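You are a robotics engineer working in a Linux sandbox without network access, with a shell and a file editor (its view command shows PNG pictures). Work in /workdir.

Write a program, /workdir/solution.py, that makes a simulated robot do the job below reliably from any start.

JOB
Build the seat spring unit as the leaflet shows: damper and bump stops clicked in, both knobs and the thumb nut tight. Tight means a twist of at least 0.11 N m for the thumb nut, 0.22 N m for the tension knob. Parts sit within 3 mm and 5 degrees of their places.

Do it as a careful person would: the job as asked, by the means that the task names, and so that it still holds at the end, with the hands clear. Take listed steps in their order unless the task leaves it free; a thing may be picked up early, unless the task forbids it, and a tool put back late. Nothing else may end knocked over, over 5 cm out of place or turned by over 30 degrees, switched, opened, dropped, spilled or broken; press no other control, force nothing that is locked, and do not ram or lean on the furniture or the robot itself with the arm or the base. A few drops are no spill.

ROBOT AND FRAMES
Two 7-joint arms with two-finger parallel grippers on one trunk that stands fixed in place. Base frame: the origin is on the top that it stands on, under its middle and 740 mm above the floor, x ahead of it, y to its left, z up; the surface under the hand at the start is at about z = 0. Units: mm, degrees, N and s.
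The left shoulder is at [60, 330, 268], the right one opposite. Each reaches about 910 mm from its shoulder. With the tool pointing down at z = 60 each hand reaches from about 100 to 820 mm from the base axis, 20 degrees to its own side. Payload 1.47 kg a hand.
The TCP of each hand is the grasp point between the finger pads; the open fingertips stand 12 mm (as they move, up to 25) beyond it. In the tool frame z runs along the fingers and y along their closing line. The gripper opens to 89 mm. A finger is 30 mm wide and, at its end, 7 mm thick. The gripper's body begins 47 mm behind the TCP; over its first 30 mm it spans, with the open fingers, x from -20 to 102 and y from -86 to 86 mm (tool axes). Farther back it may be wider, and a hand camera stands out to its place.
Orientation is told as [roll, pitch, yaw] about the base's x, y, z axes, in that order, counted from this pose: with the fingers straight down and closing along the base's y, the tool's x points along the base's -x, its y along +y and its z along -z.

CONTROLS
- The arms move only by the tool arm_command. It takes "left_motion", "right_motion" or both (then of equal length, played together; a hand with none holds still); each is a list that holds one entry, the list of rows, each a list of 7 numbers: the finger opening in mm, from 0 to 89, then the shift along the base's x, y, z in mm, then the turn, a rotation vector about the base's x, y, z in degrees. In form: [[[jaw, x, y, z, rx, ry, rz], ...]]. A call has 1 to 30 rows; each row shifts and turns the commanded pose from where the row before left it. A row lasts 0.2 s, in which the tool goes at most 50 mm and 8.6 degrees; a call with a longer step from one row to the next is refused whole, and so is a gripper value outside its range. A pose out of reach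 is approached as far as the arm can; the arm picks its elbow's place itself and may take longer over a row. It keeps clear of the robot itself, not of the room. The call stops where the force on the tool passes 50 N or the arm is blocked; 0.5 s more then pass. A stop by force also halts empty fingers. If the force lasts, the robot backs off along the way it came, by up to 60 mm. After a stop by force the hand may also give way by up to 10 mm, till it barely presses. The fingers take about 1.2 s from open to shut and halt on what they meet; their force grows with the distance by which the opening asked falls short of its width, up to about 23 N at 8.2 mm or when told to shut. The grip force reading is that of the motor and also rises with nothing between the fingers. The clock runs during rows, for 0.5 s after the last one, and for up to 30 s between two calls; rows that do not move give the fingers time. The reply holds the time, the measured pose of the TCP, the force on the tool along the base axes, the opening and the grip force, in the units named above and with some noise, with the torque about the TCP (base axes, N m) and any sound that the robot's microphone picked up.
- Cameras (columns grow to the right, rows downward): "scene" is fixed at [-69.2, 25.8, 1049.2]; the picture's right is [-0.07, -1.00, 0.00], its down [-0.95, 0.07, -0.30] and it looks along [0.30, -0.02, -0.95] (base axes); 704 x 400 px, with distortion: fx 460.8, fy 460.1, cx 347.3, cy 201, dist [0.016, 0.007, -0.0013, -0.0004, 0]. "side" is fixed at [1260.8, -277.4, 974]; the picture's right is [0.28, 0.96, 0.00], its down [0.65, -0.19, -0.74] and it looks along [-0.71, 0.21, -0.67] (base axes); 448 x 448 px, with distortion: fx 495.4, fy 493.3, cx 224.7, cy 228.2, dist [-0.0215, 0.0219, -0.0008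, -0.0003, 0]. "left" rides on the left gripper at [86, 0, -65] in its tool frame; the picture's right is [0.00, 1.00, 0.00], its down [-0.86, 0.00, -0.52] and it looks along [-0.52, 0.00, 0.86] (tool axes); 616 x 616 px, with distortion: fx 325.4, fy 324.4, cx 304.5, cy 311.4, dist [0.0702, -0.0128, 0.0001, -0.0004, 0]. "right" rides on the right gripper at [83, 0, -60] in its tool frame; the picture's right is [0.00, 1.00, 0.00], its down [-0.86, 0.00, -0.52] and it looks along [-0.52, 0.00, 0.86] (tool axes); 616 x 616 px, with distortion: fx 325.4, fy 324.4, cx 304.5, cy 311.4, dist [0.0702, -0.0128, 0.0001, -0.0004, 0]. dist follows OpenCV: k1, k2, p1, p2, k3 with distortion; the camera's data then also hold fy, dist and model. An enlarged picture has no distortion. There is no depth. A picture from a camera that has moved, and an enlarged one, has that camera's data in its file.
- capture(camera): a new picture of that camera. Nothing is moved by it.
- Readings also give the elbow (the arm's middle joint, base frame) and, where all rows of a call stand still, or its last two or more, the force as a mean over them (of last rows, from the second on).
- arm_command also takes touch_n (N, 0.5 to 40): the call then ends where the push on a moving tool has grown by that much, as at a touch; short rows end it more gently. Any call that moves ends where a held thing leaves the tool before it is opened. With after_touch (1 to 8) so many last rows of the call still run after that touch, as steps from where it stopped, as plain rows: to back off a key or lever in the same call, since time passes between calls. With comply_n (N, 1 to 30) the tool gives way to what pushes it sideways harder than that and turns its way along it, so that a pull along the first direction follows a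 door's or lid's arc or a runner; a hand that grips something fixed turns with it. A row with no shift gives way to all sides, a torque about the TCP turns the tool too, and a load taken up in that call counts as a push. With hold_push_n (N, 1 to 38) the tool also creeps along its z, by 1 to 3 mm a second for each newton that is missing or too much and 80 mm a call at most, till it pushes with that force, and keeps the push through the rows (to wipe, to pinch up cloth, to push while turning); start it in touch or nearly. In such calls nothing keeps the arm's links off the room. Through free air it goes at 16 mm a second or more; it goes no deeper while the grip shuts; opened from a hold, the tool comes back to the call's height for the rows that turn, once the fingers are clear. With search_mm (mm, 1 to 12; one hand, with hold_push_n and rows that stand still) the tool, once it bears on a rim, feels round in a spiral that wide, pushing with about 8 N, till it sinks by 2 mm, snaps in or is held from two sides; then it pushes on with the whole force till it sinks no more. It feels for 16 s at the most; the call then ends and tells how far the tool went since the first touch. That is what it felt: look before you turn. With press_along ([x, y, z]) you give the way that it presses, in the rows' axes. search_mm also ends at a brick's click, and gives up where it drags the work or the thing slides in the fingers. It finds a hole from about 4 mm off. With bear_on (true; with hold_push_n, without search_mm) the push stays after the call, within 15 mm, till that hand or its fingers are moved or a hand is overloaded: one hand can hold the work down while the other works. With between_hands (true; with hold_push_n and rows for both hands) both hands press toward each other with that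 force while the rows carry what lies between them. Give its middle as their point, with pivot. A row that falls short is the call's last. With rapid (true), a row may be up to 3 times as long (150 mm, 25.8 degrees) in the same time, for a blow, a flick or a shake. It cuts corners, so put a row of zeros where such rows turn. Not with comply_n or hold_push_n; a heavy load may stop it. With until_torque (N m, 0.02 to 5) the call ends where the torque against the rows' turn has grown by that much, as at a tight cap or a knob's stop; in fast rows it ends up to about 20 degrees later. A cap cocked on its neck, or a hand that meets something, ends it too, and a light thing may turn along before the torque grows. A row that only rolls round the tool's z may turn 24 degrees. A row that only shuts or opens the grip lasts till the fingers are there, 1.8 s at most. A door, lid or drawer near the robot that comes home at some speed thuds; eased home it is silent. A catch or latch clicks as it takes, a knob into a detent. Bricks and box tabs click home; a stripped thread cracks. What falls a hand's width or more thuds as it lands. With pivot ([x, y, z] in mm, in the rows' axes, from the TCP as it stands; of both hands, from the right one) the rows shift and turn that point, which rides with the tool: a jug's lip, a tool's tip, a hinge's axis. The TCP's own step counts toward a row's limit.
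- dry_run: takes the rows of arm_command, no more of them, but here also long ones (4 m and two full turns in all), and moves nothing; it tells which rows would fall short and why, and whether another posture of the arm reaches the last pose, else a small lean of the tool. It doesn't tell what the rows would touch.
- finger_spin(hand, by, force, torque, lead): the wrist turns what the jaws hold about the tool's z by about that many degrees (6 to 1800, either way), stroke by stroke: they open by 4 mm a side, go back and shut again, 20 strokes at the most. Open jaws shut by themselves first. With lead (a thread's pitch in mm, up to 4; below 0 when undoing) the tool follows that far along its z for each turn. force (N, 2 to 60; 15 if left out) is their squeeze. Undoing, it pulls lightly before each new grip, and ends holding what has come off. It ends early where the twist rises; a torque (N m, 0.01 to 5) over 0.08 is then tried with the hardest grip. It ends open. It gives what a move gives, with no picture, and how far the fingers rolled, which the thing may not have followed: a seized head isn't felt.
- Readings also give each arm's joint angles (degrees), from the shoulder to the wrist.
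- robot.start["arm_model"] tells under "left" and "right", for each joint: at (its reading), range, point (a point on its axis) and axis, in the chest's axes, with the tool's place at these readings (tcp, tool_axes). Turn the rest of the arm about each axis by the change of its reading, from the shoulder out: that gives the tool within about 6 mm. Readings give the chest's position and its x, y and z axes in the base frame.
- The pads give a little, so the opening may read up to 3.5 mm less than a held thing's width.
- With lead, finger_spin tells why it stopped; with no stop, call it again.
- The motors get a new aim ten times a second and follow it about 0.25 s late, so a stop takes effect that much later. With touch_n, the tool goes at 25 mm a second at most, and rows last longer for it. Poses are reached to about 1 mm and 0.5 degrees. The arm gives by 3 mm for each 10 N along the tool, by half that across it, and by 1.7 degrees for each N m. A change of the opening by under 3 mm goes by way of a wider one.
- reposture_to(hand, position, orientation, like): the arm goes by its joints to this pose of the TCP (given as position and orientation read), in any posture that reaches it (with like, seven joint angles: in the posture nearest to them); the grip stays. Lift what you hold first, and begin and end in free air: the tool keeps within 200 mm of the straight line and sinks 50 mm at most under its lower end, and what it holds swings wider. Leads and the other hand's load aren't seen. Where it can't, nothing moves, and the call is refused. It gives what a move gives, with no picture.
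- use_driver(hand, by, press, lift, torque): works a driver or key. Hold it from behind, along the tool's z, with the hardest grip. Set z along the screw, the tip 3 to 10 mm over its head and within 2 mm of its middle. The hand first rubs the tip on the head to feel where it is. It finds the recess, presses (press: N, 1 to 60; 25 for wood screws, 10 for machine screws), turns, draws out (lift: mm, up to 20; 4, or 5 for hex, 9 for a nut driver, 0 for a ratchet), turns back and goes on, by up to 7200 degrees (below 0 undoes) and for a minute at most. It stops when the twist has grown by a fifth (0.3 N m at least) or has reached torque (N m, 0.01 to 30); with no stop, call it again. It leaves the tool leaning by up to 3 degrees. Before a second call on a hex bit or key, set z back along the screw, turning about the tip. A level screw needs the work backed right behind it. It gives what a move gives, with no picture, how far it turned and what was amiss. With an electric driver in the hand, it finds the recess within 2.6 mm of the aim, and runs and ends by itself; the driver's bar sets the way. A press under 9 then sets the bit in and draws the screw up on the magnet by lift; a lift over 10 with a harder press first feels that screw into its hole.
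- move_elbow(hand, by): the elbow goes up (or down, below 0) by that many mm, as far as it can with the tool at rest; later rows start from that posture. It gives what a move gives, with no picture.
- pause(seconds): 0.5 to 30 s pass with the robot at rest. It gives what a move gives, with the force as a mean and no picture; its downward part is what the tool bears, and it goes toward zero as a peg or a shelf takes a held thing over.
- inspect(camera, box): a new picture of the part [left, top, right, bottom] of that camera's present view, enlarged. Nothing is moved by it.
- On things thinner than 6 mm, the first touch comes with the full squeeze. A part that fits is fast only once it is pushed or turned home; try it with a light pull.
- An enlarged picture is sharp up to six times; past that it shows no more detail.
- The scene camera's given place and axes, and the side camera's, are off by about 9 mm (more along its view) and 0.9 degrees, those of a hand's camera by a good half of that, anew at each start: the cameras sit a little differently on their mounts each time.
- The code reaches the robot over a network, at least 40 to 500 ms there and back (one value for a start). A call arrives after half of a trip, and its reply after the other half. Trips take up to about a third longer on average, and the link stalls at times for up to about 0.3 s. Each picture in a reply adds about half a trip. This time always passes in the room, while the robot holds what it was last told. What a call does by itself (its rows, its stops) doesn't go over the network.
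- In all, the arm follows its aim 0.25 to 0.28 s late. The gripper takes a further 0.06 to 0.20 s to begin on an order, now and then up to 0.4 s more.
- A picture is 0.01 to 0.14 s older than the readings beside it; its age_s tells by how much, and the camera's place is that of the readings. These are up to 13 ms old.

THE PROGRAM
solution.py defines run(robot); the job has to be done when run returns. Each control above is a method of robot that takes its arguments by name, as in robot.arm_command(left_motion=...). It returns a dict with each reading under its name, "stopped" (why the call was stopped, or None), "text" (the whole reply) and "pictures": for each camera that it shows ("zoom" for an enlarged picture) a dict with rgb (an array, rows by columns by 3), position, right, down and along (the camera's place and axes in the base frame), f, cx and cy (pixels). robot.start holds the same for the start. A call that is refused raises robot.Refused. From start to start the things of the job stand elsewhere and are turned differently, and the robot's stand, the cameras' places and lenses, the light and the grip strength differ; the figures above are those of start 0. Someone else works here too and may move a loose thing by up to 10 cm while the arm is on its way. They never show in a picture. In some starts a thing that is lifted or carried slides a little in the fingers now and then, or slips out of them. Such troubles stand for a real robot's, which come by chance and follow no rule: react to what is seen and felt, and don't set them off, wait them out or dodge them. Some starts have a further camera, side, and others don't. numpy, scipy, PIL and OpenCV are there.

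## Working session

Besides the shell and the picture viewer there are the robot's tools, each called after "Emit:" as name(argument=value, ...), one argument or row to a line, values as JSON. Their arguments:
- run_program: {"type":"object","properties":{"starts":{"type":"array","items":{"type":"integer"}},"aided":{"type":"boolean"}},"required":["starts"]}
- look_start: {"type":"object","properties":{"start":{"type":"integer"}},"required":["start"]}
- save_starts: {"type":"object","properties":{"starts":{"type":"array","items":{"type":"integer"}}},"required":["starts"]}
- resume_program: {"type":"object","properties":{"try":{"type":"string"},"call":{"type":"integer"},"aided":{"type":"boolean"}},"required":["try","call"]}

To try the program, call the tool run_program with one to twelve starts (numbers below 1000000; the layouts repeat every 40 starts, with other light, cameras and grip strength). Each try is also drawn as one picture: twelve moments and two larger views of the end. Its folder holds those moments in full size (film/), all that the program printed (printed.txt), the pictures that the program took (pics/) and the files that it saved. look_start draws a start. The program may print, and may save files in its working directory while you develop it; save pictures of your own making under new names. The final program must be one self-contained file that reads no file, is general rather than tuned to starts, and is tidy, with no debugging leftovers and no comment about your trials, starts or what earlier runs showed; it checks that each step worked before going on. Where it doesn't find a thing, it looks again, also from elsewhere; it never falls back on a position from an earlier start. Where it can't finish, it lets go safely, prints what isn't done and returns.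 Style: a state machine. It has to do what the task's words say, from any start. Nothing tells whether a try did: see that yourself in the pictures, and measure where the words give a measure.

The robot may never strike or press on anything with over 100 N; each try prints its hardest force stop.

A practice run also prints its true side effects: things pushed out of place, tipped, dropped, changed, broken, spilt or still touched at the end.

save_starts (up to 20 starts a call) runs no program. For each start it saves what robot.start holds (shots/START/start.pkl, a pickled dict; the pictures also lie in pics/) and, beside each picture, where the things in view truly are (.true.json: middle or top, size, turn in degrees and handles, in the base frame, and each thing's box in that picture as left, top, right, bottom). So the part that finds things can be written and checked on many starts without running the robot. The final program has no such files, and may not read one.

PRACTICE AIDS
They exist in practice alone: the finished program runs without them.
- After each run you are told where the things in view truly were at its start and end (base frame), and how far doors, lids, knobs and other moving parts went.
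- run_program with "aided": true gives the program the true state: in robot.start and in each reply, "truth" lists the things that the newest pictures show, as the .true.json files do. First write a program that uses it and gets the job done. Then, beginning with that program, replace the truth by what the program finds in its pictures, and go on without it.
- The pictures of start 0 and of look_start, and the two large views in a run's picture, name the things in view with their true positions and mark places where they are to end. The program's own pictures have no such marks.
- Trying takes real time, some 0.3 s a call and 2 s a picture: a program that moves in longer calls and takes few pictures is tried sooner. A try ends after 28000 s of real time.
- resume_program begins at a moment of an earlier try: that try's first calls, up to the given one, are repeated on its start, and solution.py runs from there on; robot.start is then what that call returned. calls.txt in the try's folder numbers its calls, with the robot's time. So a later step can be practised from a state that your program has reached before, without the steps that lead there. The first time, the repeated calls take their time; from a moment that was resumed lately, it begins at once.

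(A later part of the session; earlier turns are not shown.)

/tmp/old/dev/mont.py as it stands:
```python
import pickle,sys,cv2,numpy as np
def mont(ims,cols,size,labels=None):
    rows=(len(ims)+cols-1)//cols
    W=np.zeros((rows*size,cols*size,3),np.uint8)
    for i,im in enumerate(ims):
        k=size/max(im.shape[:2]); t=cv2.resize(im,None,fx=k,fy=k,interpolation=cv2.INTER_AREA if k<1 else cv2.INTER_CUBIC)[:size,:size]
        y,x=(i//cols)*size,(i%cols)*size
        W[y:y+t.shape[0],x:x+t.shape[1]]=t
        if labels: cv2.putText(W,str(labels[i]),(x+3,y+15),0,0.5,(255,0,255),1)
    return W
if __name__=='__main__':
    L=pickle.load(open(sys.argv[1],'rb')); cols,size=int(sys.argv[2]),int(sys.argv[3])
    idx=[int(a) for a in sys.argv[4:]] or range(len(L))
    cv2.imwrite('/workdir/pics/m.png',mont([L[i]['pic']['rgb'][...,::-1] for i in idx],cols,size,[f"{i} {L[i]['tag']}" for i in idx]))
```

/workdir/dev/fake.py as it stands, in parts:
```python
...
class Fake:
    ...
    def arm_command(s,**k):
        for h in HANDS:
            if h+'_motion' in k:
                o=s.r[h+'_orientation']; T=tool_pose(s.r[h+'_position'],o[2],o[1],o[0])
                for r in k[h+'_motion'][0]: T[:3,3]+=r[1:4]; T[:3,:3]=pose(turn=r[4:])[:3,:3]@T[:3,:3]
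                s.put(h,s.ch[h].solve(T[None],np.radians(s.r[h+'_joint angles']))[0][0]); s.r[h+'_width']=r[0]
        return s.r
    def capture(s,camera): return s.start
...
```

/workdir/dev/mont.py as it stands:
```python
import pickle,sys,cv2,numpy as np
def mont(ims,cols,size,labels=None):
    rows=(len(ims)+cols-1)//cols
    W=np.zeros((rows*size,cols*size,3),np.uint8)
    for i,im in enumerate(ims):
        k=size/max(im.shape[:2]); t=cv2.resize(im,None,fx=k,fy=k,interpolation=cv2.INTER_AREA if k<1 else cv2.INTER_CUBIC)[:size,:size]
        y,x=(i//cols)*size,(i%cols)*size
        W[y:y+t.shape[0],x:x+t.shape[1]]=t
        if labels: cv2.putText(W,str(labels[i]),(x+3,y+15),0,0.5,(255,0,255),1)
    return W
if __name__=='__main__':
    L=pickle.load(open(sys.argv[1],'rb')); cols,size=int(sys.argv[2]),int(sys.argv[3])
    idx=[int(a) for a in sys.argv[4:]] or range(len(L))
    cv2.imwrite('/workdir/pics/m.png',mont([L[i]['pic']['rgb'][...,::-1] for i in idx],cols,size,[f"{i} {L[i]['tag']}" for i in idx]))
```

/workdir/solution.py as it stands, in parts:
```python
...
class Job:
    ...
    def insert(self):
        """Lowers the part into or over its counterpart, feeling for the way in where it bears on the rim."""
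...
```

View /workdir/pics/m.png

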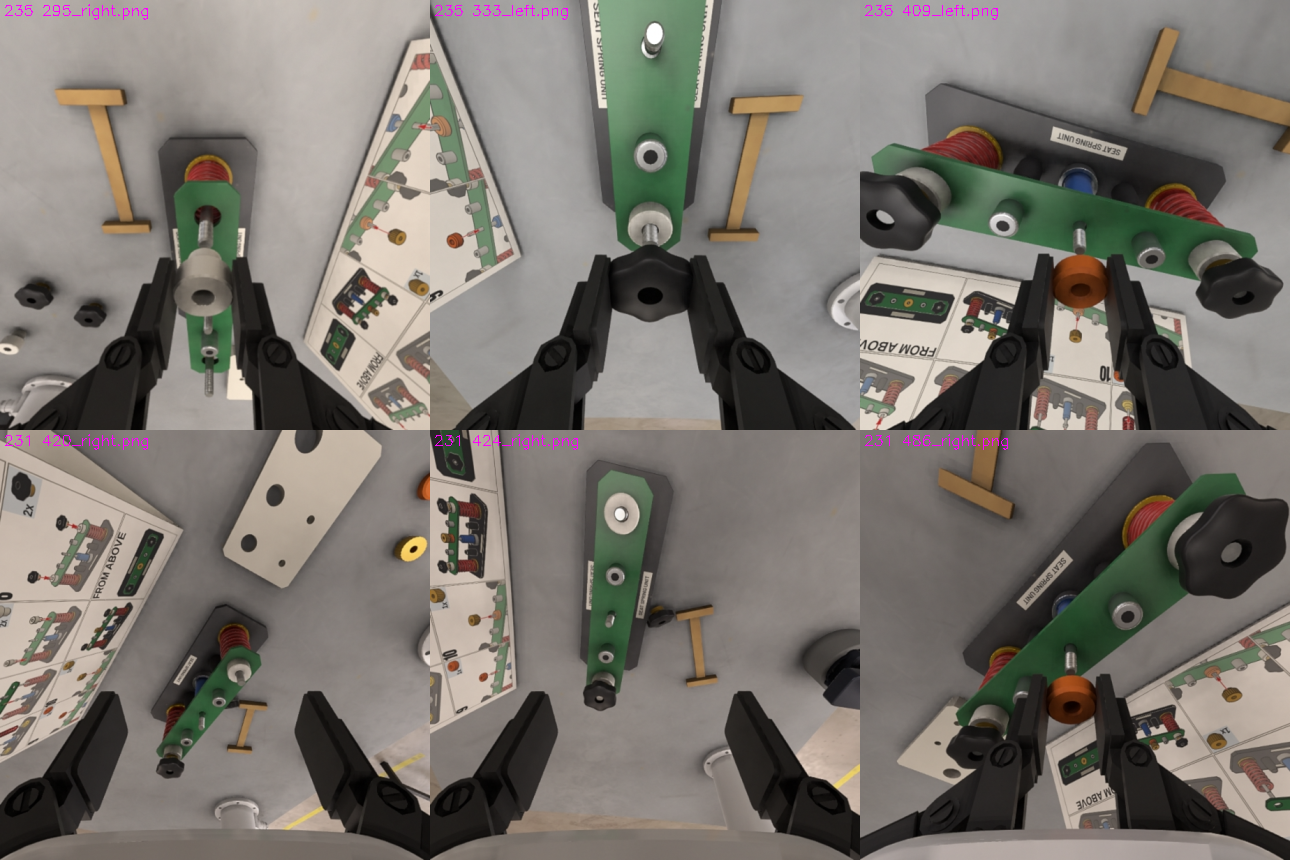

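Emit:
run_program(
  starts=[247,250,252,256,262,263,266,267,273,276,278],
)

```text
start 247: the program ran to its end; ended at 1395 s after 493 calls; force stops 0; side effects: none; picture: runs/031_start247/film.png
truly, at the start (base frame, mm): spring unit base middle [600.0, -30.0, 64.0], turned 180.0 degrees; seat bracket middle [677.0, 193.0, 12.0], turned -10.0 degrees; rubber buffer middle [130.0, 95.0, 6.0], turned 49.0 degrees; spring cup middle [610.0, -137.0, 10.0], turned 81.0 degrees; coil spring middle [863.0, -257.0, 36.0], turned 88.0 degrees; guide bush middle [205.0, -153.0, 14.0], turned 134.0 degrees; spring cup middle [802.0, 29.0, 10.0], turned -172.0 degrees; coil spring middle [831.0, -47.0, 36.0], turned -32.0 degrees; guide bush middle [280.0, 226.0, 14.0], turned -83.0 degrees; damper middle [214.0, -75.0, 55.0], turned 178.0 degrees; thumb nut middle [332.0, -185.0, 9.0], turned -134.0 degrees; bump stop middle [342.0, 91.0, 24.0], turned 10.0 degrees; tension knob middle [435.0, 70.0, 12.0], turned 170.0 degrees; bump stop middle [510.0, 164.0, 24.0], turned 161.0 degrees; tension knob middle [395.0, 234.0, 12.0], turned 109.0 degrees; bracket rest middle [600.0, 100.0, 6.0], turned 180.0 degrees
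truly, at the end (base frame, mm): spring unit base middle [600.0, -30.0, 64.0], turned -180.0 degrees; seat bracket middle [600.0, -31.0, 101.0], turned 0.0 degrees; rubber buffer middle [600.0, -31.0, 100.0], turned -176.0 degrees; spring cup middle [501.0, -31.0, 21.0], turned -56.0 degrees; coil spring middle [501.0, -31.0, 53.0], turned -4.0 degrees; guide bush middle [500.0, -31.0, 94.0], turned -151.0 degrees; spring cup middle [701.0, -30.0, 21.0], turned 143.0 degrees; coil spring middle [701.0, -30.0, 53.0], turned -111.0 degrees; guide bush middle [700.0, -30.0, 94.0], turned 89.0 degrees; damper middle [600.0, -30.0, 67.0], turned -122.0 degrees; thumb nut middle [600.0, -30.0, 114.0], turned -176.0 degrees; bump stop middle [648.0, -30.0, 27.0], turned 160.0 degrees; tension knob middle [500.0, -30.0, 119.0], turned -27.0 degrees; bump stop middle [552.0, -30.0, 27.0], turned 11.0 degrees; tension knob middle [700.0, -30.0, 119.0], turned 105.0 degrees
carry: the part slipped out of the fingers
the thumb nut is not in its place

start 250: the program ran to its end; ended at 1267 s after 433 calls; force stops 0; side effects: none; picture: runs/031_start250/film.png
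truly, at the start (base frame, mm): spring unit base middle [396.0, -74.0, 64.0], turned 87.0 degrees; seat bracket middle [215.0, -128.0, 24.0], turned 81.0 degrees; spring cup middle [99.0, 212.0, 10.0], turned 22.0 degrees; coil spring middle [267.0, 375.0, 36.0], turned -44.0 degrees; guide bush middle [397.0, -542.0, 14.0], turned 32.0 degrees; spring cup middle [275.0, 114.0, 10.0], turned 121.0 degrees; coil spring middle [411.0, 116.0, 36.0], turned -92.0 degrees; guide bush middle [486.0, -145.0, 14.0], turned -68.0 degrees; damper middle [453.0, -411.0, 55.0], turned -84.0 degrees; thumb nut middle [249.0, -494.0, 9.0], turned -124.0 degrees; bump stop middle [541.0, -435.0, 24.0], turned 37.0 degrees; tension knob middle [312.0, -295.0, 12.0], turned 28.0 degrees; bump stop middle [531.0, -349.0, 24.0], turned 128.0 degrees; tension knob middle [57.0, -229.0, 12.0], turned 119.0 degrees; leaflet middle [628.0, -81.0, 133.0], turned -91.0 degrees; bracket rest middle [247.0, -90.0, 6.0], turned -62.0 degrees
truly, at the end (base frame, mm): spring unit base middle [396.0, -74.0, 64.0], turned 87.0 degrees; seat bracket middle [396.0, -74.0, 101.0], turned -92.0 degrees; rubber buffer middle [396.0, -74.0, 100.0], turned 99.0 degrees; spring cup middle [391.0, -174.0, 21.0], turned -55.0 degrees; coil spring middle [392.0, -175.0, 53.0], turned -61.0 degrees; guide bush middle [391.0, -173.0, 94.0], turned 105.0 degrees; spring cup middle [401.0, 26.0, 21.0], turned -139.0 degrees; coil spring middle [402.0, 25.0, 53.0], turned -35.0 degrees; guide bush middle [400.0, 25.0, 94.0], turned 64.0 degrees; damper middle [396.0, -74.0, 67.0], turned -42.0 degrees; thumb nut middle [396.0, -74.0, 114.0], turned 159.0 degrees; bump stop middle [398.0, -26.0, 27.0],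 turned -131.0 degrees; tension knob middle [400.0, 26.0, 119.0], turned -77.0 degrees; bump stop middle [394.0, -122.0, 27.0], turned -24.0 degrees; tension knob middle [391.0, -174.0, 119.0], turned -106.0 degrees
pick: the fingers did not close on the tension knob as they should

start 252: the program ran to its end; ended at 2157 s after 742 calls; force stops 0; side effects: none; picture: runs/031_start252/film.png
truly, at the start (base frame, mm): spring unit base middle [600.0, -30.0, 64.0], turned 180.0 degrees; seat bracket middle [628.0, 214.0, 14.0], turned -116.0 degrees; rubber buffer middle [332.0, 176.0, 6.0], turned 20.0 degrees; spring cup middle [855.0, 188.0, 10.0], turned 127.0 degrees; coil spring middle [615.0, -134.0, 36.0], turned -146.0 degrees; guide bush middle [325.0, 91.0, 14.0], turned -148.0 degrees; spring cup middle [868.0, 47.0, 10.0], turned -171.0 degrees; coil spring middle [745.0, 209.0, 36.0], turned -85.0 degrees; guide bush middle [217.0, -214.0, 14.0], turned -133.0 degrees; damper middle [248.0, -125.0, 55.0], turned -165.0 degrees; thumb nut middle [137.0, 71.0, 9.0], turned -59.0 degrees; bump stop middle [258.0, 63.0, 24.0], turned 28.0 degrees; tension knob middle [241.0, 134.0, 12.0], turned 114.0 degrees; bump stop middle [150.0, -2.0, 24.0], turned 138.0 degrees; tension knob middle [453.0, 145.0, 12.0], turned -158.0 degrees; leaflet middle [594.0, -292.0, 133.0], turned -179.0 degrees
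truly, at the end (base frame, mm): spring unit base middle [600.0, -30.0, 64.0], turned 180.0 degrees; seat bracket middle [600.0, -31.0, 101.0], turned 0.0 degrees; rubber buffer middle [600.0, -29.0, 100.0], turned -121.0 degrees; spring cup middle [500.0, -30.0, 21.0], turned 19.0 degrees; coil spring middle [500.0, -31.0, 53.0], turned -175.0 degrees; guide bush middle [501.0, -30.0, 94.0], turned 16.0 degrees; spring cup middle [701.0, -30.0, 21.0], turned 120.0 degrees; coil spring middle [702.0, -30.0, 53.0], turned -41.0 degrees; guide bush middle [700.0, -30.0, 94.0], turned -43.0 degrees; damper middle [600.0, -30.0, 67.0], turned -150.0 degrees; thumb nut middle [600.0, -30.0, 114.0], turned 152.0 degrees; bump stop middle [552.0, -30.0, 27.0], turned -17.0 degrees; tension knob middle [700.0, -30.0, 119.0], turned 116.0 degrees; bump stop middle [648.0, -30.0, 27.0], turned 74.0 degrees; tension knob middle [500.0, -30.0, 119.0], turned 30.0 degrees
carry: the part slipped out of the fingers
the bump stop is not in its place
the bump stop has not clicked in
pick: the part slipped out of the fingers
carry: the part slipped out of the fingers

start 256: the program ran to its end; ended at 1121 s after 382 calls; force stops 0; side effects: none; picture: runs/031_start256/film.png
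truly, at the start (base frame, mm): spring unit base middle [472.0, 32.0, 64.0], turned 90.0 degrees; seat bracket middle [196.0, 146.0, 12.0], turned 94.0 degrees; rubber buffer middle [197.0, -119.0, 6.0], turned -131.0 degrees; spring cup middle [354.0, 41.0, 10.0], turned -134.0 degrees; coil spring middle [520.0, 399.0, 36.0], turned 172.0 degrees; guide bush middle [287.0, -109.0, 14.0], turned -104.0 degrees; spring cup middle [324.0, 216.0, 10.0], turned 117.0 degrees; coil spring middle [403.0, 289.0, 36.0], turned -80.0 degrees; guide bush middle [240.0, -194.0, 14.0], turned 31.0 degrees; damper middle [426.0, -298.0, 55.0], turned -91.0 degrees; thumb nut middle [509.0, -281.0, 9.0], turned 80.0 degrees; bump stop middle [267.0, -49.0, 24.0], turned 0.0 degrees; tension knob middle [109.0, -93.0, 12.0], turned -82.0 degrees; bump stop middle [318.0, -386.0, 24.0], turned -179.0 degrees; tension knob middle [442.0, -428.0, 12.0], turned -64.0 degrees; parts rack middle [401.0, -242.0, 9.0], turned -91.0 degrees
truly, at the end (base frame, mm): spring unit base middle [472.0, 32.0, 64.0], turned 90.0 degrees; seat bracket middle [472.0, 32.0, 101.0], turned -90.0 degrees; rubber buffer middle [472.0, 32.0, 100.0], turned -26.0 degrees; spring cup middle [472.0, -68.0, 21.0], turned -38.0 degrees; coil spring middle [473.0, -69.0, 53.0], turned -157.0 degrees; guide bush middle [471.0, 131.0, 94.0], turned 77.0 degrees; spring cup middle [471.0, 131.0, 21.0], turned -143.0 degrees; coil spring middle [472.0, 130.0, 53.0], turned -35.0 degrees; guide bush middle [472.0, -69.0, 94.0], turned 152.0 degrees; damper middle [472.0, 32.0, 67.0], turned -61.0 degrees; thumb nut middle [472.0, 32.0, 114.0], turned -18.0 degrees; bump stop middle [472.0, 80.0, 27.0],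 turned 136.0 degrees; tension knob middle [472.0, -68.0, 119.0], turned 84.0 degrees; bump stop middle [472.0, -16.0, 27.0], turned 76.0 degrees; tension knob middle [471.0, 132.0, 119.0], turned -59.0 degrees

start 262: the program ran to its end; ended at 1505 s after 539 calls; force stops 0; side effects: none; picture: runs/031_start262/film.png
truly, at the start (base frame, mm): spring unit base middle [550.0, -80.0, 64.0], turned 180.0 degrees; seat bracket middle [748.0, 138.0, 12.0], turned -25.0 degrees; rubber buffer middle [270.0, -347.0, 6.0], turned 69.0 degrees; spring cup middle [590.0, -187.0, 10.0], turned -89.0 degrees; coil spring middle [851.0, -300.0, 36.0], turned -71.0 degrees; guide bush middle [416.0, 70.0, 14.0], turned 72.0 degrees; spring cup middle [752.0, -13.0, 10.0], turned -65.0 degrees; coil spring middle [861.0, -187.0, 36.0], turned -122.0 degrees; guide bush middle [508.0, -183.0, 14.0], turned -68.0 degrees; damper middle [207.0, -118.0, 55.0], turned 175.0 degrees; thumb nut middle [246.0, -221.0, 9.0], turned -131.0 degrees; bump stop middle [362.0, -194.0, 24.0], turned 140.0 degrees; tension knob middle [520.0, 205.0, 12.0], turned 6.0 degrees; bump stop middle [178.0, 13.0, 24.0], turned -7.0 degrees; tension knob middle [308.0, 122.0, 12.0], turned 33.0 degrees; bracket rest middle [599.0, 51.0, 6.0], turned -174.0 degrees
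truly, at the end (base frame, mm): spring unit base middle [550.0, -80.0, 64.0], turned -180.0 degrees; seat bracket middle [550.0, -81.0, 101.0], turned 0.0 degrees; rubber buffer middle [549.0, -80.0, 100.0], turned 111.0 degrees; spring cup middle [649.0, -79.0, 21.0], turned -167.0 degrees; coil spring middle [449.0, -80.0, 53.0], turned -41.0 degrees; guide bush middle [450.0, -80.0, 94.0], turned -122.0 degrees; spring cup middle [450.0, -80.0, 21.0], turned -129.0 degrees; coil spring middle [650.0, -79.0, 53.0], turned 164.0 degrees; guide bush middle [650.0, -80.0, 94.0], turned -23.0 degrees; damper middle [550.0, -80.0, 67.0], turned -171.0 degrees; thumb nut middle [550.0, -80.0, 114.0], turned 47.0 degrees; bump stop middle [598.0, -80.0, 27.0], turned -161.0 degrees; tension knob middle [450.0, -80.0, 119.0], turned -57.0 degrees; tension knob middle [650.0, -80.0, 119.0], turned -85.0 degrees

start 263: the program ran to its end; ended at 1154 s after 375 calls; force stops 0; side effects: none; picture: runs/031_start263/film.png
truly, at the start (base frame, mm): spring unit base middle [380.0, -50.0, 64.0], turned -90.0 degrees; seat bracket middle [181.0, -22.0, 21.0], turned -112.0 degrees; rubber buffer middle [170.0, -370.0, 6.0], turned 62.0 degrees; spring cup middle [498.0, 211.0, 10.0], turned -31.0 degrees; coil spring middle [484.0, -23.0, 36.0], turned 162.0 degrees; guide bush middle [317.0, -360.0, 14.0], turned 7.0 degrees; spring cup middle [262.0, 331.0, 10.0], turned 13.0 degrees; coil spring middle [484.0, 50.0, 36.0], turned 171.0 degrees; guide bush middle [152.0, -208.0, 14.0], turned 59.0 degrees; damper middle [469.0, -384.0, 55.0], turned -82.0 degrees; thumb nut middle [288.0, -427.0, 9.0], turned -64.0 degrees; bump stop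 middle [238.0, -286.0, 24.0], turned -9.0 degrees; tension knob middle [244.0, -225.0, 12.0], turned 68.0 degrees; bump stop middle [525.0, -463.0, 24.0], turned -48.0 degrees; tension knob middle [316.0, -284.0, 12.0], turned -161.0 degrees; parts rack middle [436.0, -333.0, 9.0], turned -82.0 degrees
truly, at the end (base frame, mm): spring unit base middle [380.0, -50.0, 64.0], turned -90.0 degrees; seat bracket middle [380.0, -50.0, 101.0], turned 90.0 degrees; rubber buffer middle [380.0, -50.0, 100.0], turned -43.0 degrees; spring cup middle [379.0, 50.0, 21.0], turned 26.0 degrees; coil spring middle [380.0, 49.0, 53.0], turned 12.0 degrees; guide bush middle [380.0, -149.0, 94.0], turned 172.0 degrees; spring cup middle [380.0, -150.0, 21.0], turned -39.0 degrees; coil spring middle [380.0, -150.0, 53.0], turned 141.0 degrees; guide bush middle [380.0, 50.0, 94.0], turned -91.0 degrees; damper middle [380.0, -50.0, 67.0], turned -37.0 degrees; thumb nut middle [380.0, -50.0, 114.0], turned -151.0 degrees; bump stop middle [380.0, -2.0, 27.0], turned 37.0 degrees; tension knob middle [380.0, -150.0, 119.0], turned -9.0 degrees; bump stop middle [380.0, -98.0, 27.0], turned 42.0 degrees; tension knob middle [380.0, 50.0, 119.0], turned 69.0 degrees

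start 266: the program ran to its end; ended at 1098 s after 366 calls; force stops 0; side effects: none; picture: runs/031_start266/film.png
truly, at the start (base frame, mm): spring unit base middle [414.0, 66.0, 64.0], turned -91.0 degrees; seat bracket middle [256.0, 48.0, 24.0], turned 81.0 degrees; rubber buffer middle [213.0, -217.0, 6.0], turned 62.0 degrees; spring cup middle [311.0, 297.0, 10.0], turned 156.0 degrees; coil spring middle [542.0, 356.0, 36.0], turned -151.0 degrees; guide bush middle [291.0, -300.0, 14.0], turned 118.0 degrees; spring cup middle [210.0, 377.0, 10.0], turned 40.0 degrees; coil spring middle [351.0, 387.0, 36.0], turned 55.0 degrees; guide bush middle [267.0, -391.0, 14.0], turned 63.0 degrees; damper middle [481.0, -228.0, 55.0], turned -91.0 degrees; thumb nut middle [501.0, -4.0, 9.0], turned -178.0 degrees; bump stop middle [238.0, -130.0, 24.0], turned 5.0 degrees; tension knob middle [470.0, -358.0, 12.0], turned -122.0 degrees; bump stop middle [150.0, -37.0, 24.0], turned 96.0 degrees; tension knob middle [350.0, -150.0, 12.0], turned 38.0 degrees; leaflet middle [634.0, 53.0, 133.0], turned -90.0 degrees
truly, at the end (base frame, mm): spring unit base middle [414.0, 66.0, 64.0], turned -91.0 degrees; seat bracket middle [415.0, 66.0, 101.0], turned 89.0 degrees; rubber buffer middle [413.0, 67.0, 100.0], turned 0.0 degrees; spring cup middle [415.0, 165.0, 21.0], turned 61.0 degrees; coil spring middle [414.0, 164.0, 53.0], turned -122.0 degrees; guide bush middle [413.0, -34.0, 94.0], turned 147.0 degrees; spring cup middle [413.0, -33.0, 21.0], turned -154.0 degrees; guide bush middle [415.0, 166.0, 94.0], turned 166.0 degrees; damper middle [414.0, 66.0, 67.0], turned -77.0 degrees; thumb nut middle [414.0, 66.0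, 114.0], turned 14.0 degrees; bump stop middle [414.0, 114.0, 27.0], turned 169.0 degrees; tension knob middle [413.0, -34.0, 119.0], turned -130.0 degrees; bump stop middle [413.0, 18.0, 27.0], turned 96.0 degrees; tension knob middle [415.0, 166.0, 119.0], turned -103.0 degrees

start 267: the program ran to its end; ended at 1173 s after 387 calls; force stops 0; side effects: none; picture: runs/031_start267/film.png
truly, at the start (base frame, mm): spring unit base middle [380.0, -50.0, 64.0], turned -90.0 degrees; seat bracket middle [143.0, -120.0, 20.0], turned -5.0 degrees; rubber buffer middle [466.0, -496.0, 6.0], turned 160.0 degrees; spring cup middle [214.0, 67.0, 10.0], turned -171.0 degrees; coil spring middle [285.0, 53.0, 36.0], turned -4.0 degrees; guide bush middle [264.0, -229.0, 14.0], turned -97.0 degrees; spring cup middle [260.0, 326.0, 10.0], turned 177.0 degrees; coil spring middle [244.0, 173.0, 36.0], turned -168.0 degrees; guide bush middle [273.0, -467.0, 14.0], turned -162.0 degrees; damper middle [427.0, -400.0, 55.0], turned -91.0 degrees; thumb nut middle [476.0, -204.0, 9.0], turned -50.0 degrees; bump stop middle [406.0, -516.0, 24.0], turned -128.0 degrees; tension knob middle [265.0, -315.0, 12.0], turned 154.0 degrees; bump stop middle [503.0, -262.0, 24.0], turned 158.0 degrees; tension knob middle [493.0, -63.0, 12.0], turned 66.0 degrees; parts rack middle [402.0, -345.0, 9.0], turned -91.0 degrees
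truly, at the end (base frame, mm): spring unit base middle [380.0, -50.0, 64.0], turned -90.0 degrees; seat bracket middle [380.0, -50.0, 101.0], turned 90.0 degrees; rubber buffer middle [380.0, -50.0, 100.0], turned 55.0 degrees; spring cup middle [380.0, 49.0, 21.0], turned -73.0 degrees; coil spring middle [380.0, 48.0, 53.0], turned 101.0 degrees; guide bush middle [380.0, -150.0, 94.0], turned -97.0 degrees; spring cup middle [380.0, -150.0, 21.0], turned 123.0 degrees; coil spring middle [381.0, -150.0, 53.0], turned -93.0 degrees; guide bush middle [381.0, 50.0, 94.0], turned -42.0 degrees; damper middle [380.0, -50.0, 67.0], turned -30.0 degrees; thumb nut middle [380.0, -50.0, 114.0], turned -109.0 degrees; bump stop middle [380.0, -98.0, 27.0], turned -38.0 degrees; tension knob middle [380.0, -150.0, 119.0], turned -8.0 degrees; bump stop middle [380.0, -2.0, 27.0], turned -51.0 degrees; tension knob middle [380.0, 50.0, 119.0], turned 19.0 degrees

start 273: the program ran to its end; ended at 1379 s after 490 calls; force stops 0; side effects: none; picture: runs/031_start273/film.png
truly, at the start (base frame, mm): spring unit base middle [412.0, -26.0, 64.0], turned 108.0 degrees; seat bracket middle [169.0, 26.0, 19.0], turned -71.0 degrees; rubber buffer middle [624.0, -378.0, 6.0], turned 61.0 degrees; spring cup middle [166.0, 230.0, 10.0], turned -36.0 degrees; coil spring middle [402.0, 226.0, 36.0], turned -91.0 degrees; guide bush middle [330.0, -300.0, 14.0], turned 178.0 degrees; spring cup middle [532.0, 211.0, 10.0], turned 80.0 degrees; coil spring middle [374.0, 356.0, 36.0], turned 18.0 degrees; guide bush middle [375.0, -464.0, 14.0], turned -7.0 degrees; damper middle [449.0, -394.0, 55.0], turned -94.0 degrees; thumb nut middle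 [251.0, -238.0, 9.0], turned 126.0 degrees; bump stop middle [73.0, -217.0, 24.0], turned 9.0 degrees; tension knob middle [369.0, -534.0, 12.0], turned -2.0 degrees; bump stop middle [321.0, -347.0, 24.0], turned 147.0 degrees; tension knob middle [175.0, -233.0, 12.0], turned 12.0 degrees; parts rack middle [427.0, -337.0, 9.0], turned -94.0 degrees
truly, at the end (base frame, mm): spring unit base middle [412.0, -26.0, 64.0], turned 108.0 degrees; seat bracket middle [411.0, -26.0, 101.0], turned -72.0 degrees; rubber buffer middle [412.0, -26.0, 100.0], turned -101.0 degrees; spring cup middle [442.0, -122.0, 21.0], turned -165.0 degrees; coil spring middle [379.0, 69.0, 53.0], turned -13.0 degrees; guide bush middle [443.0, -121.0, 94.0], turned 107.0 degrees; spring cup middle [380.0, 68.0, 21.0], turned 130.0 degrees; coil spring middle [441.0, -121.0, 53.0], turned 64.0 degrees; guide bush middle [381.0, 68.0, 94.0], turned 27.0 degrees; damper middle [412.0, -26.0, 67.0], turned -15.0 degrees; thumb nut middle [412.0, -26.0, 114.0], turned 38.0 degrees; bump stop middle [427.0, -72.0, 27.0], turned 130.0 degrees; tension knob middle [380.0, 69.0, 119.0], turned 64.0 degrees; bump stop middle [397.0, 19.0, 27.0], turned -29.0 degrees; tension knob middle [443.0, -121.0, 119.0], turned -147.0 degrees
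the bump stop has not clicked in
the bump stop has not clicked in
the bump stop has not clicked in
the bump stop has not clicked in
the bump stop has not clicked in
pick: the fingers did not close on the spring cup as they should

start 276: the program ran to its end; ended at 1140 s after 361 calls; force stops 0; side effects: none; picture: runs/031_start276/film.png
truly, at the start (base frame, mm): spring unit base middle [380.0, 50.0, 64.0], turned -90.0 degrees; seat bracket middle [197.0, 189.0, 12.0], turned -103.0 degrees; rubber buffer middle [284.0, -184.0, 6.0], turned -158.0 degrees; spring cup middle [365.0, 336.0, 10.0], turned 103.0 degrees; coil spring middle [472.0, 392.0, 36.0], turned -11.0 degrees; guide bush middle [291.0, -88.0, 14.0], turned -130.0 degrees; spring cup middle [435.0, 258.0, 10.0], turned 77.0 degrees; coil spring middle [351.0, 455.0, 36.0], turned 30.0 degrees; guide bush middle [55.0, -151.0, 14.0], turned 167.0 degrees; damper middle [468.0, -262.0, 55.0], turned -76.0 degrees; thumb nut middle [199.0, -206.0, 9.0], turned 148.0 degrees; bump stop middle [389.0, -396.0, 24.0], turned -21.0 degrees; tension knob middle [480.0, 106.0, 12.0], turned 37.0 degrees; bump stop middle [300.0, 36.0, 24.0], turned 178.0 degrees; tension knob middle [105.0, 1.0, 12.0], turned -50.0 degrees; leaflet middle [639.0, 50.0, 133.0], turned -90.0 degrees
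truly, at the end (base frame, mm): spring unit base middle [380.0, 50.0, 64.0], turned -90.0 degrees; seat bracket middle [380.0, 50.0, 101.0], turned 90.0 degrees; rubber buffer middle [380.0, 50.0, 100.0], turned 22.0 degrees; spring cup middle [380.0, -51.0, 21.0], turned 33.0 degrees; coil spring middle [379.0, 149.0, 53.0], turned 20.0 degrees; guide bush middle [380.0, 150.0, 94.0], turned 141.0 degrees; spring cup middle [380.0, 150.0, 21.0], turned 56.0 degrees; coil spring middle [380.0, -51.0, 53.0], turned 45.0 degrees; guide bush middle [381.0, -50.0, 94.0], turned -148.0 degrees; damper middle [380.0, 50.0, 67.0], turned -106.0 degrees; thumb nut middle [380.0, 50.0, 114.0], turned 27.0 degrees; bump stop middle [380.0, 98.0, 27.0], turned 174.0 degrees; tension knob middle [380.0, 150.0, 119.0], turned -87.0 degrees; bump stop middle [380.0, 2.0, 27.0], turned -62.0 degrees; tension knob middle [380.0, -50.0, 119.0], turned -133.0 degrees

start 278: the program ran to its end; ended at 1366 s after 466 calls; force stops 0; side effects: none; picture: runs/031_start278/film.png
truly, at the start (base frame, mm): spring unit base middle [350.0, -67.0, 64.0], turned 89.0 degrees; seat bracket middle [194.0, 72.0, 19.0], turned -75.0 degrees; rubber buffer middle [217.0, -504.0, 6.0], turned -83.0 degrees; spring cup middle [397.0, 278.0, 10.0], turned 101.0 degrees; coil spring middle [469.0, 113.0, 36.0], turned 122.0 degrees; guide bush middle [451.0, 11.0, 14.0], turned 45.0 degrees; spring cup middle [383.0, 399.0, 10.0], turned -48.0 degrees; coil spring middle [328.0, 167.0, 36.0], turned 110.0 degrees; guide bush middle [610.0, -369.0, 14.0], turned 78.0 degrees; damper middle [438.0, -392.0, 55.0], turned -101.0 degrees; thumb nut middle [463.0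, -92.0, 9.0], turned -87.0 degrees; bump stop middle [309.0, -332.0, 24.0], turned 127.0 degrees; tension knob middle [166.0, -184.0, 12.0], turned -127.0 degrees; bump stop middle [187.0, -406.0, 24.0], turned -34.0 degrees; tension knob middle [221.0, -302.0, 12.0], turned 11.0 degrees; parts rack middle [423.0, -333.0, 9.0], turned -101.0 degrees
truly, at the end (base frame, mm): spring unit base middle [350.0, -67.0, 64.0], turned 89.0 degrees; seat bracket middle [350.0, -67.0, 101.0], turned -91.0 degrees; rubber buffer middle [350.0, -67.0, 100.0], turned -10.0 degrees; spring cup middle [351.0, 32.0, 21.0], turned 97.0 degrees; coil spring middle [352.0, 32.0, 53.0], turned -177.0 degrees; guide bush middle [348.0, -166.0, 94.0], turned -53.0 degrees; spring cup middle [347.0, -167.0, 21.0], turned -20.0 degrees; coil spring middle [347.0, -167.0, 53.0], turned -178.0 degrees; guide bush middle [352.0, 33.0, 94.0], turned -58.0 degrees; damper middle [350.0, -67.0, 67.0], turned -39.0 degrees; thumb nut middle [350.0, -67.0, 114.0], turned -164.0 degrees; bump stop middle [349.0, -115.0, 27.0], turned 66.0 degrees; tension knob middle [352.0, 33.0, 119.0], turned 104.0 degrees; bump stop middle [351.0, -19.0, 27.0], turned 176.0 degrees; tension knob middle [348.0, -167.0, 119.0], turned -102.0 degrees
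the bump stop has not clicked in
pick: the fingers did not close on the spring as they should
carry: the part slipped out of the fingers
```

```bash
cd /workdir && md5sum solution.py dev/clean_030.py; python - <<'E'
import glob,os,cv2,sys
sys.path.insert(0,'dev')
from mont import mont
ims=[];lab=[]
for r in ('262','266'):
    f=sorted(glob.glob(f'runs/031_start{r}/pics/*.png'),key=lambda f:int(os.path.basename(f).split('_')[0]))
    f=[x for x in f if 'zoom' not in x]
    print(r,[os.path.basename(x)[:-4] for x in f[-14:]])
    for x in (f[-10],f[-7],f[-2]): ims.append(cv2.imread(x)); lab.append(r+' '+os.path.basename(x))
cv2.imwrite('pics/m.png',mont(ims,3,400,lab))
E
awk 'NR>=75 && NR<=215 {printf "%s:%s:%s ", $1,$2,substr($4,1,4)}' runs/031_start273/calls.txt
```

```text
33aad2faf41dd77238a0f9e8ba94aca7  solution.py
33aad2faf41dd77238a0f9e8ba94aca7  dev/clean_030.py
262 ['231_right', '253_right', '265_left', '267_left', '271_left', '280_left', '281_left', '287_left', '304_left', '324_right', '341_right', '417_left', '547_right', '575_left']
266 ['208_left', '226_left', '235_left', '237_left', '241_left', '251_left', '252_left', '260_left', '273_left', '293_right', '312_right', '342_right', '376_left', '396_left']
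75:171.8:arm_ 76:174.2:arm_ 77:175.8:arm_ 78:176.0:insp 79:191.8:arm_ 80:193.8:repo 81:194.0:insp 82:195.4:arm_ 83:198.5:arm_ 84:199.8:arm_ 85:201.1:arm_ 86:202.8:arm_ 87:204.1:arm_ 88:205.5:repo 89:208.9:repo 90:209.1:insp 91:209.4:capt 92:211.0:arm_ 93:212.9:arm_ 94:214.9:arm_ 95:216.2:arm_ 96:218.5:arm_ 97:219.6:arm_ 98:221.1:arm_ 99:222.8:arm_ 100:222.9:insp 101:235.2:repo 102:235.4:insp 103:236.7:arm_ 104:239.8:arm_ 105:241.1:arm_ 106:242.5:arm_ 107:244.1:arm_ 108:245.4:arm_ 109:248.0:repo 110:249.6:repo 111:253.4:repo 112:253.6:insp 113:253.8:capt 114:255.5:arm_ 115:257.4:arm_ 116:259.5:arm_ 117:260.7:arm_ 118:262.5:arm_ 119:264.0:arm_ 120:265.7:arm_ 121:265.8:insp 122:268.8:repo 123:271.5:repo 124:272.9:arm_ 125:276.0:arm_ 126:277.3:arm_ 127:278.6:arm_ 128:280.3:arm_ 129:281.4:arm_ 130:282.5:arm_ 131:283.6:arm_ 132:285.2:arm_ 133:287.1:arm_ 134:288.8:arm_ 135:289.0:insp 136:292.3:arm_ 137:295.6:repo 138:298.1:repo 139:299.9:repo 140:301.7:repo 141:303.2:arm_ 142:306.3:arm_ 143:307.6:arm_ 144:309.2:arm_ 145:310.4:arm_ 146:311.9:arm_ 147:313.0:arm_ 148:314.8:arm_ 149:316.2:arm_ 150:317.9:arm_ 151:318.1:insp 152:323.0:repo 153:324.5:arm_ 154:327.6:arm_ 155:328.9:arm_ 156:330.1:arm_ 157:331.6:arm_ 158:332.7:arm_ 159:334.1:arm_ 160:335.2:arm_ 161:336.9:arm_ 162:338.9:arm_ 163:340.6:arm_ 164:340.7:insp 165:347.9:repo 166:350.1:repo 167:353.4:repo 168:355.9:repo 169:357.4:arm_ 170:360.5:arm_ 171:361.8:arm_ 172:363.1:arm_ 173:364.8:arm_ 174:365.9:arm_ 175:367.0:arm_ 176:368.1:arm_ 177:369.8:arm_ 178:371.7:arm_ 179:374.2:arm_ 180:374.3:insp 181:382.5:repo 182:384.0:arm_ 183:387.2:arm_ 184:388.5:arm_ 185:389.8:arm_ 186:391.5:arm_ 187:392.6:arm_ 188:394.4:arm_ 189:395.8:arm_ 190:397.1:arm_ 191:398.8:arm_ 192:399.0:insp 193:410.4:arm_ 194:413.2:repo 195:415.9:repo 196:418.9:repo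 197:421.7:repo 198:421.9:insp 199:423.3:arm_ 200:426.4:arm_ 201:427.7:arm_ 202:429.0:arm_ 203:430.7:arm_ 204:432.6:arm_ 205:434.1:arm_ 206:435.9:arm_ 207:437.8:arm_ 208:439.7:repo 209:439.8:capt 210:442.3:repo 211:442.5:insp 212:445.9:repo 213:449.1:repo 214:449.3:insp 215:466.1:arm_ 
```

View /workdir/pics/m.png

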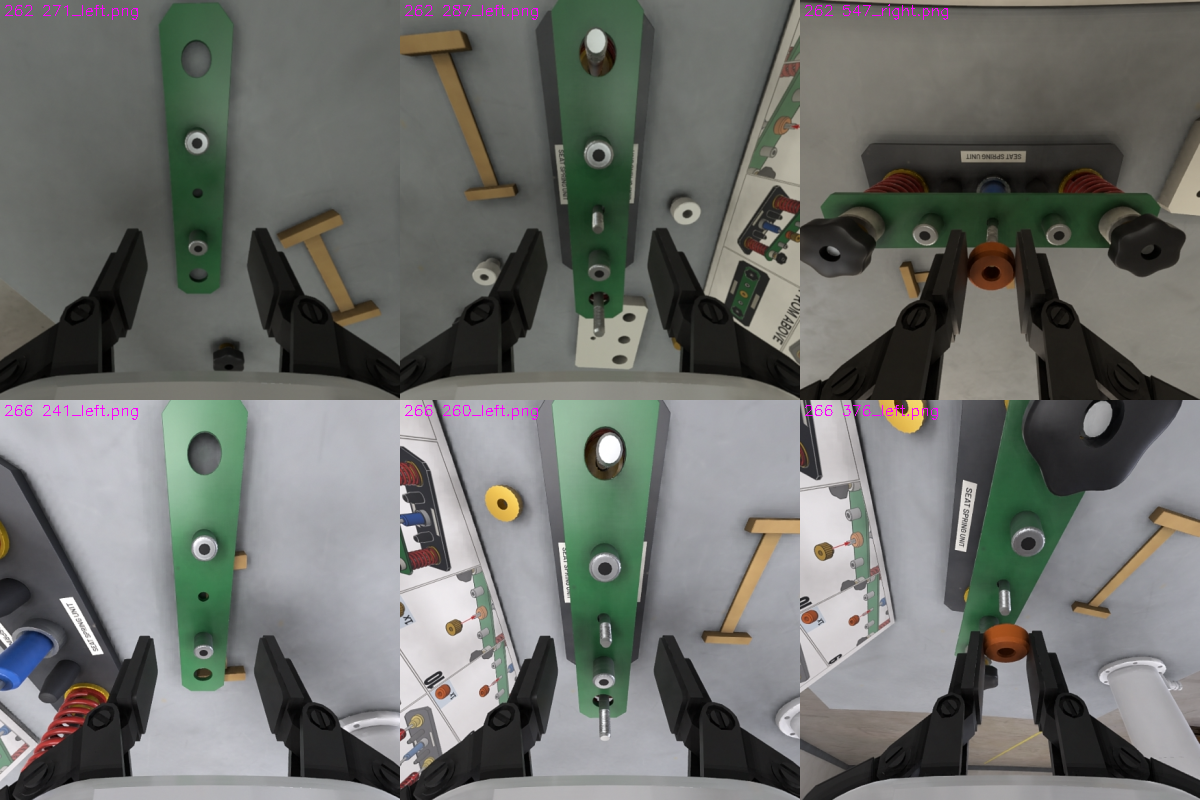

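```bash
cd /workdir && python - <<'E'
import glob,os,cv2,sys
sys.path.insert(0,'dev')
from mont import mont
f=['runs/031_start266/pics/235_left.png','runs/031_start266/pics/237_left.png','runs/031_start266/pics/251_left.png']
cv2.imwrite('pics/m.png',mont([cv2.imread(x) for x in f],3,330,[os.path.basename(x) for x in f]))
E
cat > solution.py <<'E'
def run(robot):
    s = robot.start
    h = min(("left", "right"), key=lambda n: s[f"{n}_position"][2])
    def show(tag, r):
        print(tag, r[f"{h}_position"], r[f"{h}_orientation"], "w", r[f"{h}_width"], r[f"{h}_finger_force"], "F", r[f"{h}_ft_force"], r.get("heard"), str(r["stopped"])[:40])
    show("start " + h, s)
    def go(tag, rows, **k):
        r = robot.arm_command(**{f"{h}_motion": [rows]}, **k); show(tag, r); return r
    for i in range(8):
        r = go("step", [[0, 0, 0, -2, 0, 0, 0]] + [[0] * 7] * 2)
        if r.get("heard") or r[f"{h}_ft_force"][2] > 30: break
    print([(t["name"], t["centre"], t["tilt"]) for t in robot.capture(camera=h)["truth"] if "stop" in t["name"]])
E
```

```text
(no output)
```

View /workdir/pics/m.png

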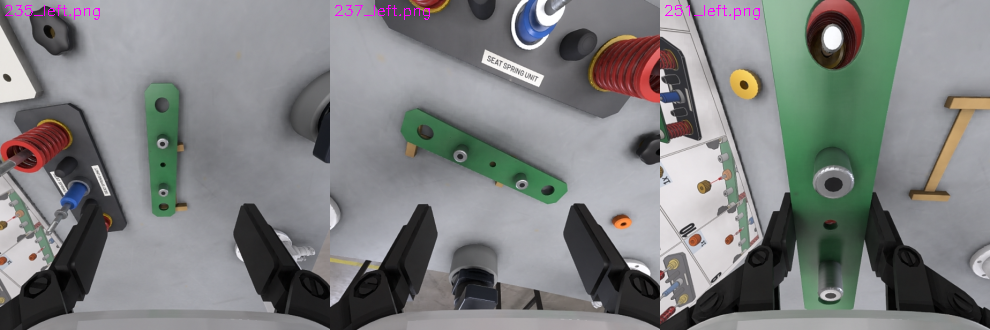

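Emit:
resume_program(
  try="031_start273",
  call=131,
  aided=true,
)

```text
start 273: the program ran to its end; ended at 294 s after 9 calls; force stops 0; side effects: unit stop is still touched; picture: runs/032_start273/film.png
truly, at the start (base frame, mm): spring unit base middle [412.0, -26.0, 64.0], turned 108.0 degrees; seat bracket middle [169.0, 26.0, 19.0], turned -71.0 degrees; rubber buffer middle [624.0, -378.0, 6.0], turned 61.0 degrees; spring cup middle [166.0, 230.0, 10.0], turned -36.0 degrees; coil spring middle [402.0, 226.0, 36.0], turned -91.0 degrees; guide bush middle [330.0, -300.0, 14.0], turned 178.0 degrees; spring cup middle [532.0, 211.0, 10.0], turned 80.0 degrees; coil spring middle [374.0, 356.0, 36.0], turned 18.0 degrees; guide bush middle [375.0, -464.0, 14.0], turned -7.0 degrees; damper middle [449.0, -394.0, 55.0], turned -94.0 degrees; thumb nut middle [251.0, -238.0, 9.0], turned 126.0 degrees; bump stop middle [73.0, -217.0, 24.0], turned 9.0 degrees; tension knob middle [369.0, -534.0, 12.0], turned -2.0 degrees; bump stop middle [321.0, -347.0, 24.0], turned 147.0 degrees; tension knob middle [175.0, -233.0, 12.0], turned 12.0 degrees; parts rack middle [427.0, -337.0, 9.0], turned -94.0 degrees
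truly, at the end (base frame, mm): spring unit base middle [412.0, -26.0, 64.0], turned 108.0 degrees; seat bracket middle [169.0, 26.0, 19.0], turned -71.0 degrees; rubber buffer middle [624.0, -378.0, 6.0], turned 61.0 degrees; spring cup middle [166.0, 230.0, 10.0], turned -36.0 degrees; coil spring middle [402.0, 226.0, 36.0], turned -91.0 degrees; guide bush middle [330.0, -300.0, 14.0], turned 178.0 degrees; spring cup middle [532.0, 211.0, 10.0], turned 80.0 degrees; coil spring middle [374.0, 356.0, 36.0], turned 18.0 degrees; guide bush middle [375.0, -464.0, 14.0], turned -7.0 degrees; damper middle [412.0, -26.0, 67.0], turned -15.0 degrees; thumb nut middle [251.0, -238.0, 9.0], turned 126.0 degrees; bump stop middle [427.0, -72.0, 27.0], turned 128.0 degrees; tension knob middle [369.0, -534.0, 12.0], turned -2.0 degrees; bump stop middle [397.0, 19.0, 27.0], turned -29.0 degrees; tension knob middle [175.0, -233.0, 12.0], turned 12.0 degrees; leaflet middle [625.0, -59.0, 133.0], turned -89.0 degrees
start right [426.3, -71.3, 42.9] [0.0, -0.1, 138.5] w 23.6 27.3 F [4.1, 3.6, 0.3] None None
step [426.3, -71.3, 42.9] [-0.1, -0.1, 138.4] w 23.6 28.1 F [2.1, 2.2, 2.2] None None
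step [426.3, -71.3, 42.8] [-0.1, -0.1, 138.4] w 23.6 28.1 F [0.4, 1.7, 7.2] None None
step [426.3, -71.2, 42.8] [-0.2, 0.0, 138.4] w 23.6 27.5 F [-0.7, -1.0, 12.5] None None
step [426.3, -71.2, 42.8] [-0.2, 0.0, 138.4] w 23.6 28.3 F [-3.7, -1.4, 16.5] None None
step [426.3, -71.2, 42.8] [-0.2, 0.1, 138.4] w 23.6 27.8 F [-3.8, -2.6, 19.6] None None
step [426.1, -71.3, 41.8] [-0.3, 0.1, 138.5] w 23.6 27.4 F [-6.8, -3.7, 24.7] None None
step [426.4, -71.3, 40.1] [-0.3, 0.1, 138.5] w 23.6 27.5 F [-7.4, -2.6, 24.5] None None
step [426.5, -71.4, 38.0] [-0.2, 0.1, 138.5] w 23.6 27.9 F [-6.4, -3.4, 25.7] None None
[('bump stop', [427.0, -72.0, 27.0], 0), ('bump stop', [397.0, 19.0, 27.0], 0)]
```

```bash
cd /workdir && cat > solution.py <<'E'
def run(robot):
    s = robot.start
    h = "right"
    def show(tag, r):
        print(tag, r[f"{h}_position"], "w", r[f"{h}_width"], "F", r[f"{h}_ft_force"], r.get("heard"), str(r["stopped"])[:30])
    def truth():
        print([(t["centre"], t["foot_top_z"]) for t in robot.capture(camera=h)["truth"] if "stop" in t["name"]])
    def go(tag, rows, **k):
        r = robot.arm_command(**{f"{h}_motion": [rows]}, **k); show(tag, r); return r
    show("start", s); truth()
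    r = go("shut", [[0] * 7] * 2)
    dz = (88 - r[f"{h}_position"][2]) / 4
    go("down", [[0, 0, 0, dz, 0, 0, 0]] * 4 + [[0] * 7])
    go("touch", [[0, 0, 0, -2, 0, 0, 0]] * 12, touch_n=3)
    for i in range(8):
        r = go("step", [[0, 0, 0, -2, 0, 0, 0]] + [[0] * 7] * 2)
        if r.get("heard") or r[f"{h}_ft_force"][2] > 33: break
    go("up", [[0, 0, 0, 35, 0, 0, 0]] * 3); truth()
E
```

```text
(no output)
```

Emit:
resume_program(
  try="031_start273",
  call=134,
  aided=true,
)

```text
start 273: the program ran to its end; ended at 306 s after 14 calls; force stops 0; side effects: none; picture: runs/033_start273/film.png
truly, at the start (base frame, mm): spring unit base middle [412.0, -26.0, 64.0], turned 108.0 degrees; seat bracket middle [169.0, 26.0, 19.0], turned -71.0 degrees; rubber buffer middle [624.0, -378.0, 6.0], turned 61.0 degrees; spring cup middle [166.0, 230.0, 10.0], turned -36.0 degrees; coil spring middle [402.0, 226.0, 36.0], turned -91.0 degrees; guide bush middle [330.0, -300.0, 14.0], turned 178.0 degrees; spring cup middle [532.0, 211.0, 10.0], turned 80.0 degrees; coil spring middle [374.0, 356.0, 36.0], turned 18.0 degrees; guide bush middle [375.0, -464.0, 14.0], turned -7.0 degrees; damper middle [449.0, -394.0, 55.0], turned -94.0 degrees; thumb nut middle [251.0, -238.0, 9.0], turned 126.0 degrees; bump stop middle [73.0, -217.0, 24.0], turned 9.0 degrees; tension knob middle [369.0, -534.0, 12.0], turned -2.0 degrees; bump stop middle [321.0, -347.0, 24.0], turned 147.0 degrees; tension knob middle [175.0, -233.0, 12.0], turned 12.0 degrees; parts rack middle [427.0, -337.0, 9.0], turned -94.0 degrees
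truly, at the end (base frame, mm): spring unit base middle [412.0, -26.0, 64.0], turned 108.0 degrees; seat bracket middle [169.0, 26.0, 19.0], turned -71.0 degrees; rubber buffer middle [624.0, -378.0, 6.0], turned 61.0 degrees; spring cup middle [166.0, 230.0, 10.0], turned -36.0 degrees; coil spring middle [402.0, 226.0, 36.0], turned -91.0 degrees; guide bush middle [330.0, -300.0, 14.0], turned 178.0 degrees; spring cup middle [532.0, 211.0, 10.0], turned 80.0 degrees; coil spring middle [374.0, 356.0, 36.0], turned 18.0 degrees; guide bush middle [375.0, -464.0, 14.0], turned -7.0 degrees; damper middle [412.0, -26.0, 67.0], turned -15.0 degrees; thumb nut middle [251.0, -238.0, 9.0], turned 126.0 degrees; bump stop middle [427.0, -72.0, 27.0], turned 131.0 degrees; tension knob middle [369.0, -534.0, 12.0], turned -2.0 degrees; bump stop middle [397.0, 19.0, 27.0], turned -29.0 degrees; tension knob middle [175.0, -233.0, 12.0], turned 12.0 degrees; leaflet middle [625.0, -59.0, 133.0], turned -89.0 degrees
start [423.9, -75.7, 172.8] w 36.4 F [-0.5, -1.2, 0.2] None None
[([427.0, -72.0, 27.0], [3.0, 50.0]), ([397.0, 19.0, 27.0], [3.0, 50.0])]
shut [424.0, -75.6, 172.7] w 0.0 F [0.2, -0.2, 0.4] None None
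down [423.6, -73.0, 85.2] w 0.0 F [0.9, -0.4, 0.3] None None
touch [424.9, -73.4, 74.5] w 0.0 F [-0.5, -0.3, 0.3] None stopped in row 7 (right hand):
step [424.9, -73.3, 74.5] w 0.0 F [-2.6, -1.6, 4.5] None None
step [425.0, -73.3, 74.4] w 0.0 F [-3.0, -3.3, 8.9] None None
step [425.0, -73.3, 74.4] w 0.0 F [-6.5, -3.7, 14.6] None None
step [425.0, -73.3, 74.4] w 0.0 F [-7.2, -5.3, 17.3] None None
step [425.0, -73.3, 74.3] w 0.0 F [-7.3, -4.7, 21.4] None None
step [425.0, -73.2, 74.3] w 0.0 F [-10.3, -7.4, 26.0] None None
step [425.0, -73.1, 74.3] w 0.0 F [-11.8, -8.4, 30.3] None None
step [425.0, -73.1, 74.2] w 0.0 F [-14.7, -7.5, 34.9] None None
up [424.2, -73.9, 163.8] w 0.0 F [0.4, -0.7, -0.4] None None
[([427.0, -72.0, 27.0], [3.0, 50.0]), ([397.0, 19.0, 27.0], [3.0, 50.0])]
```

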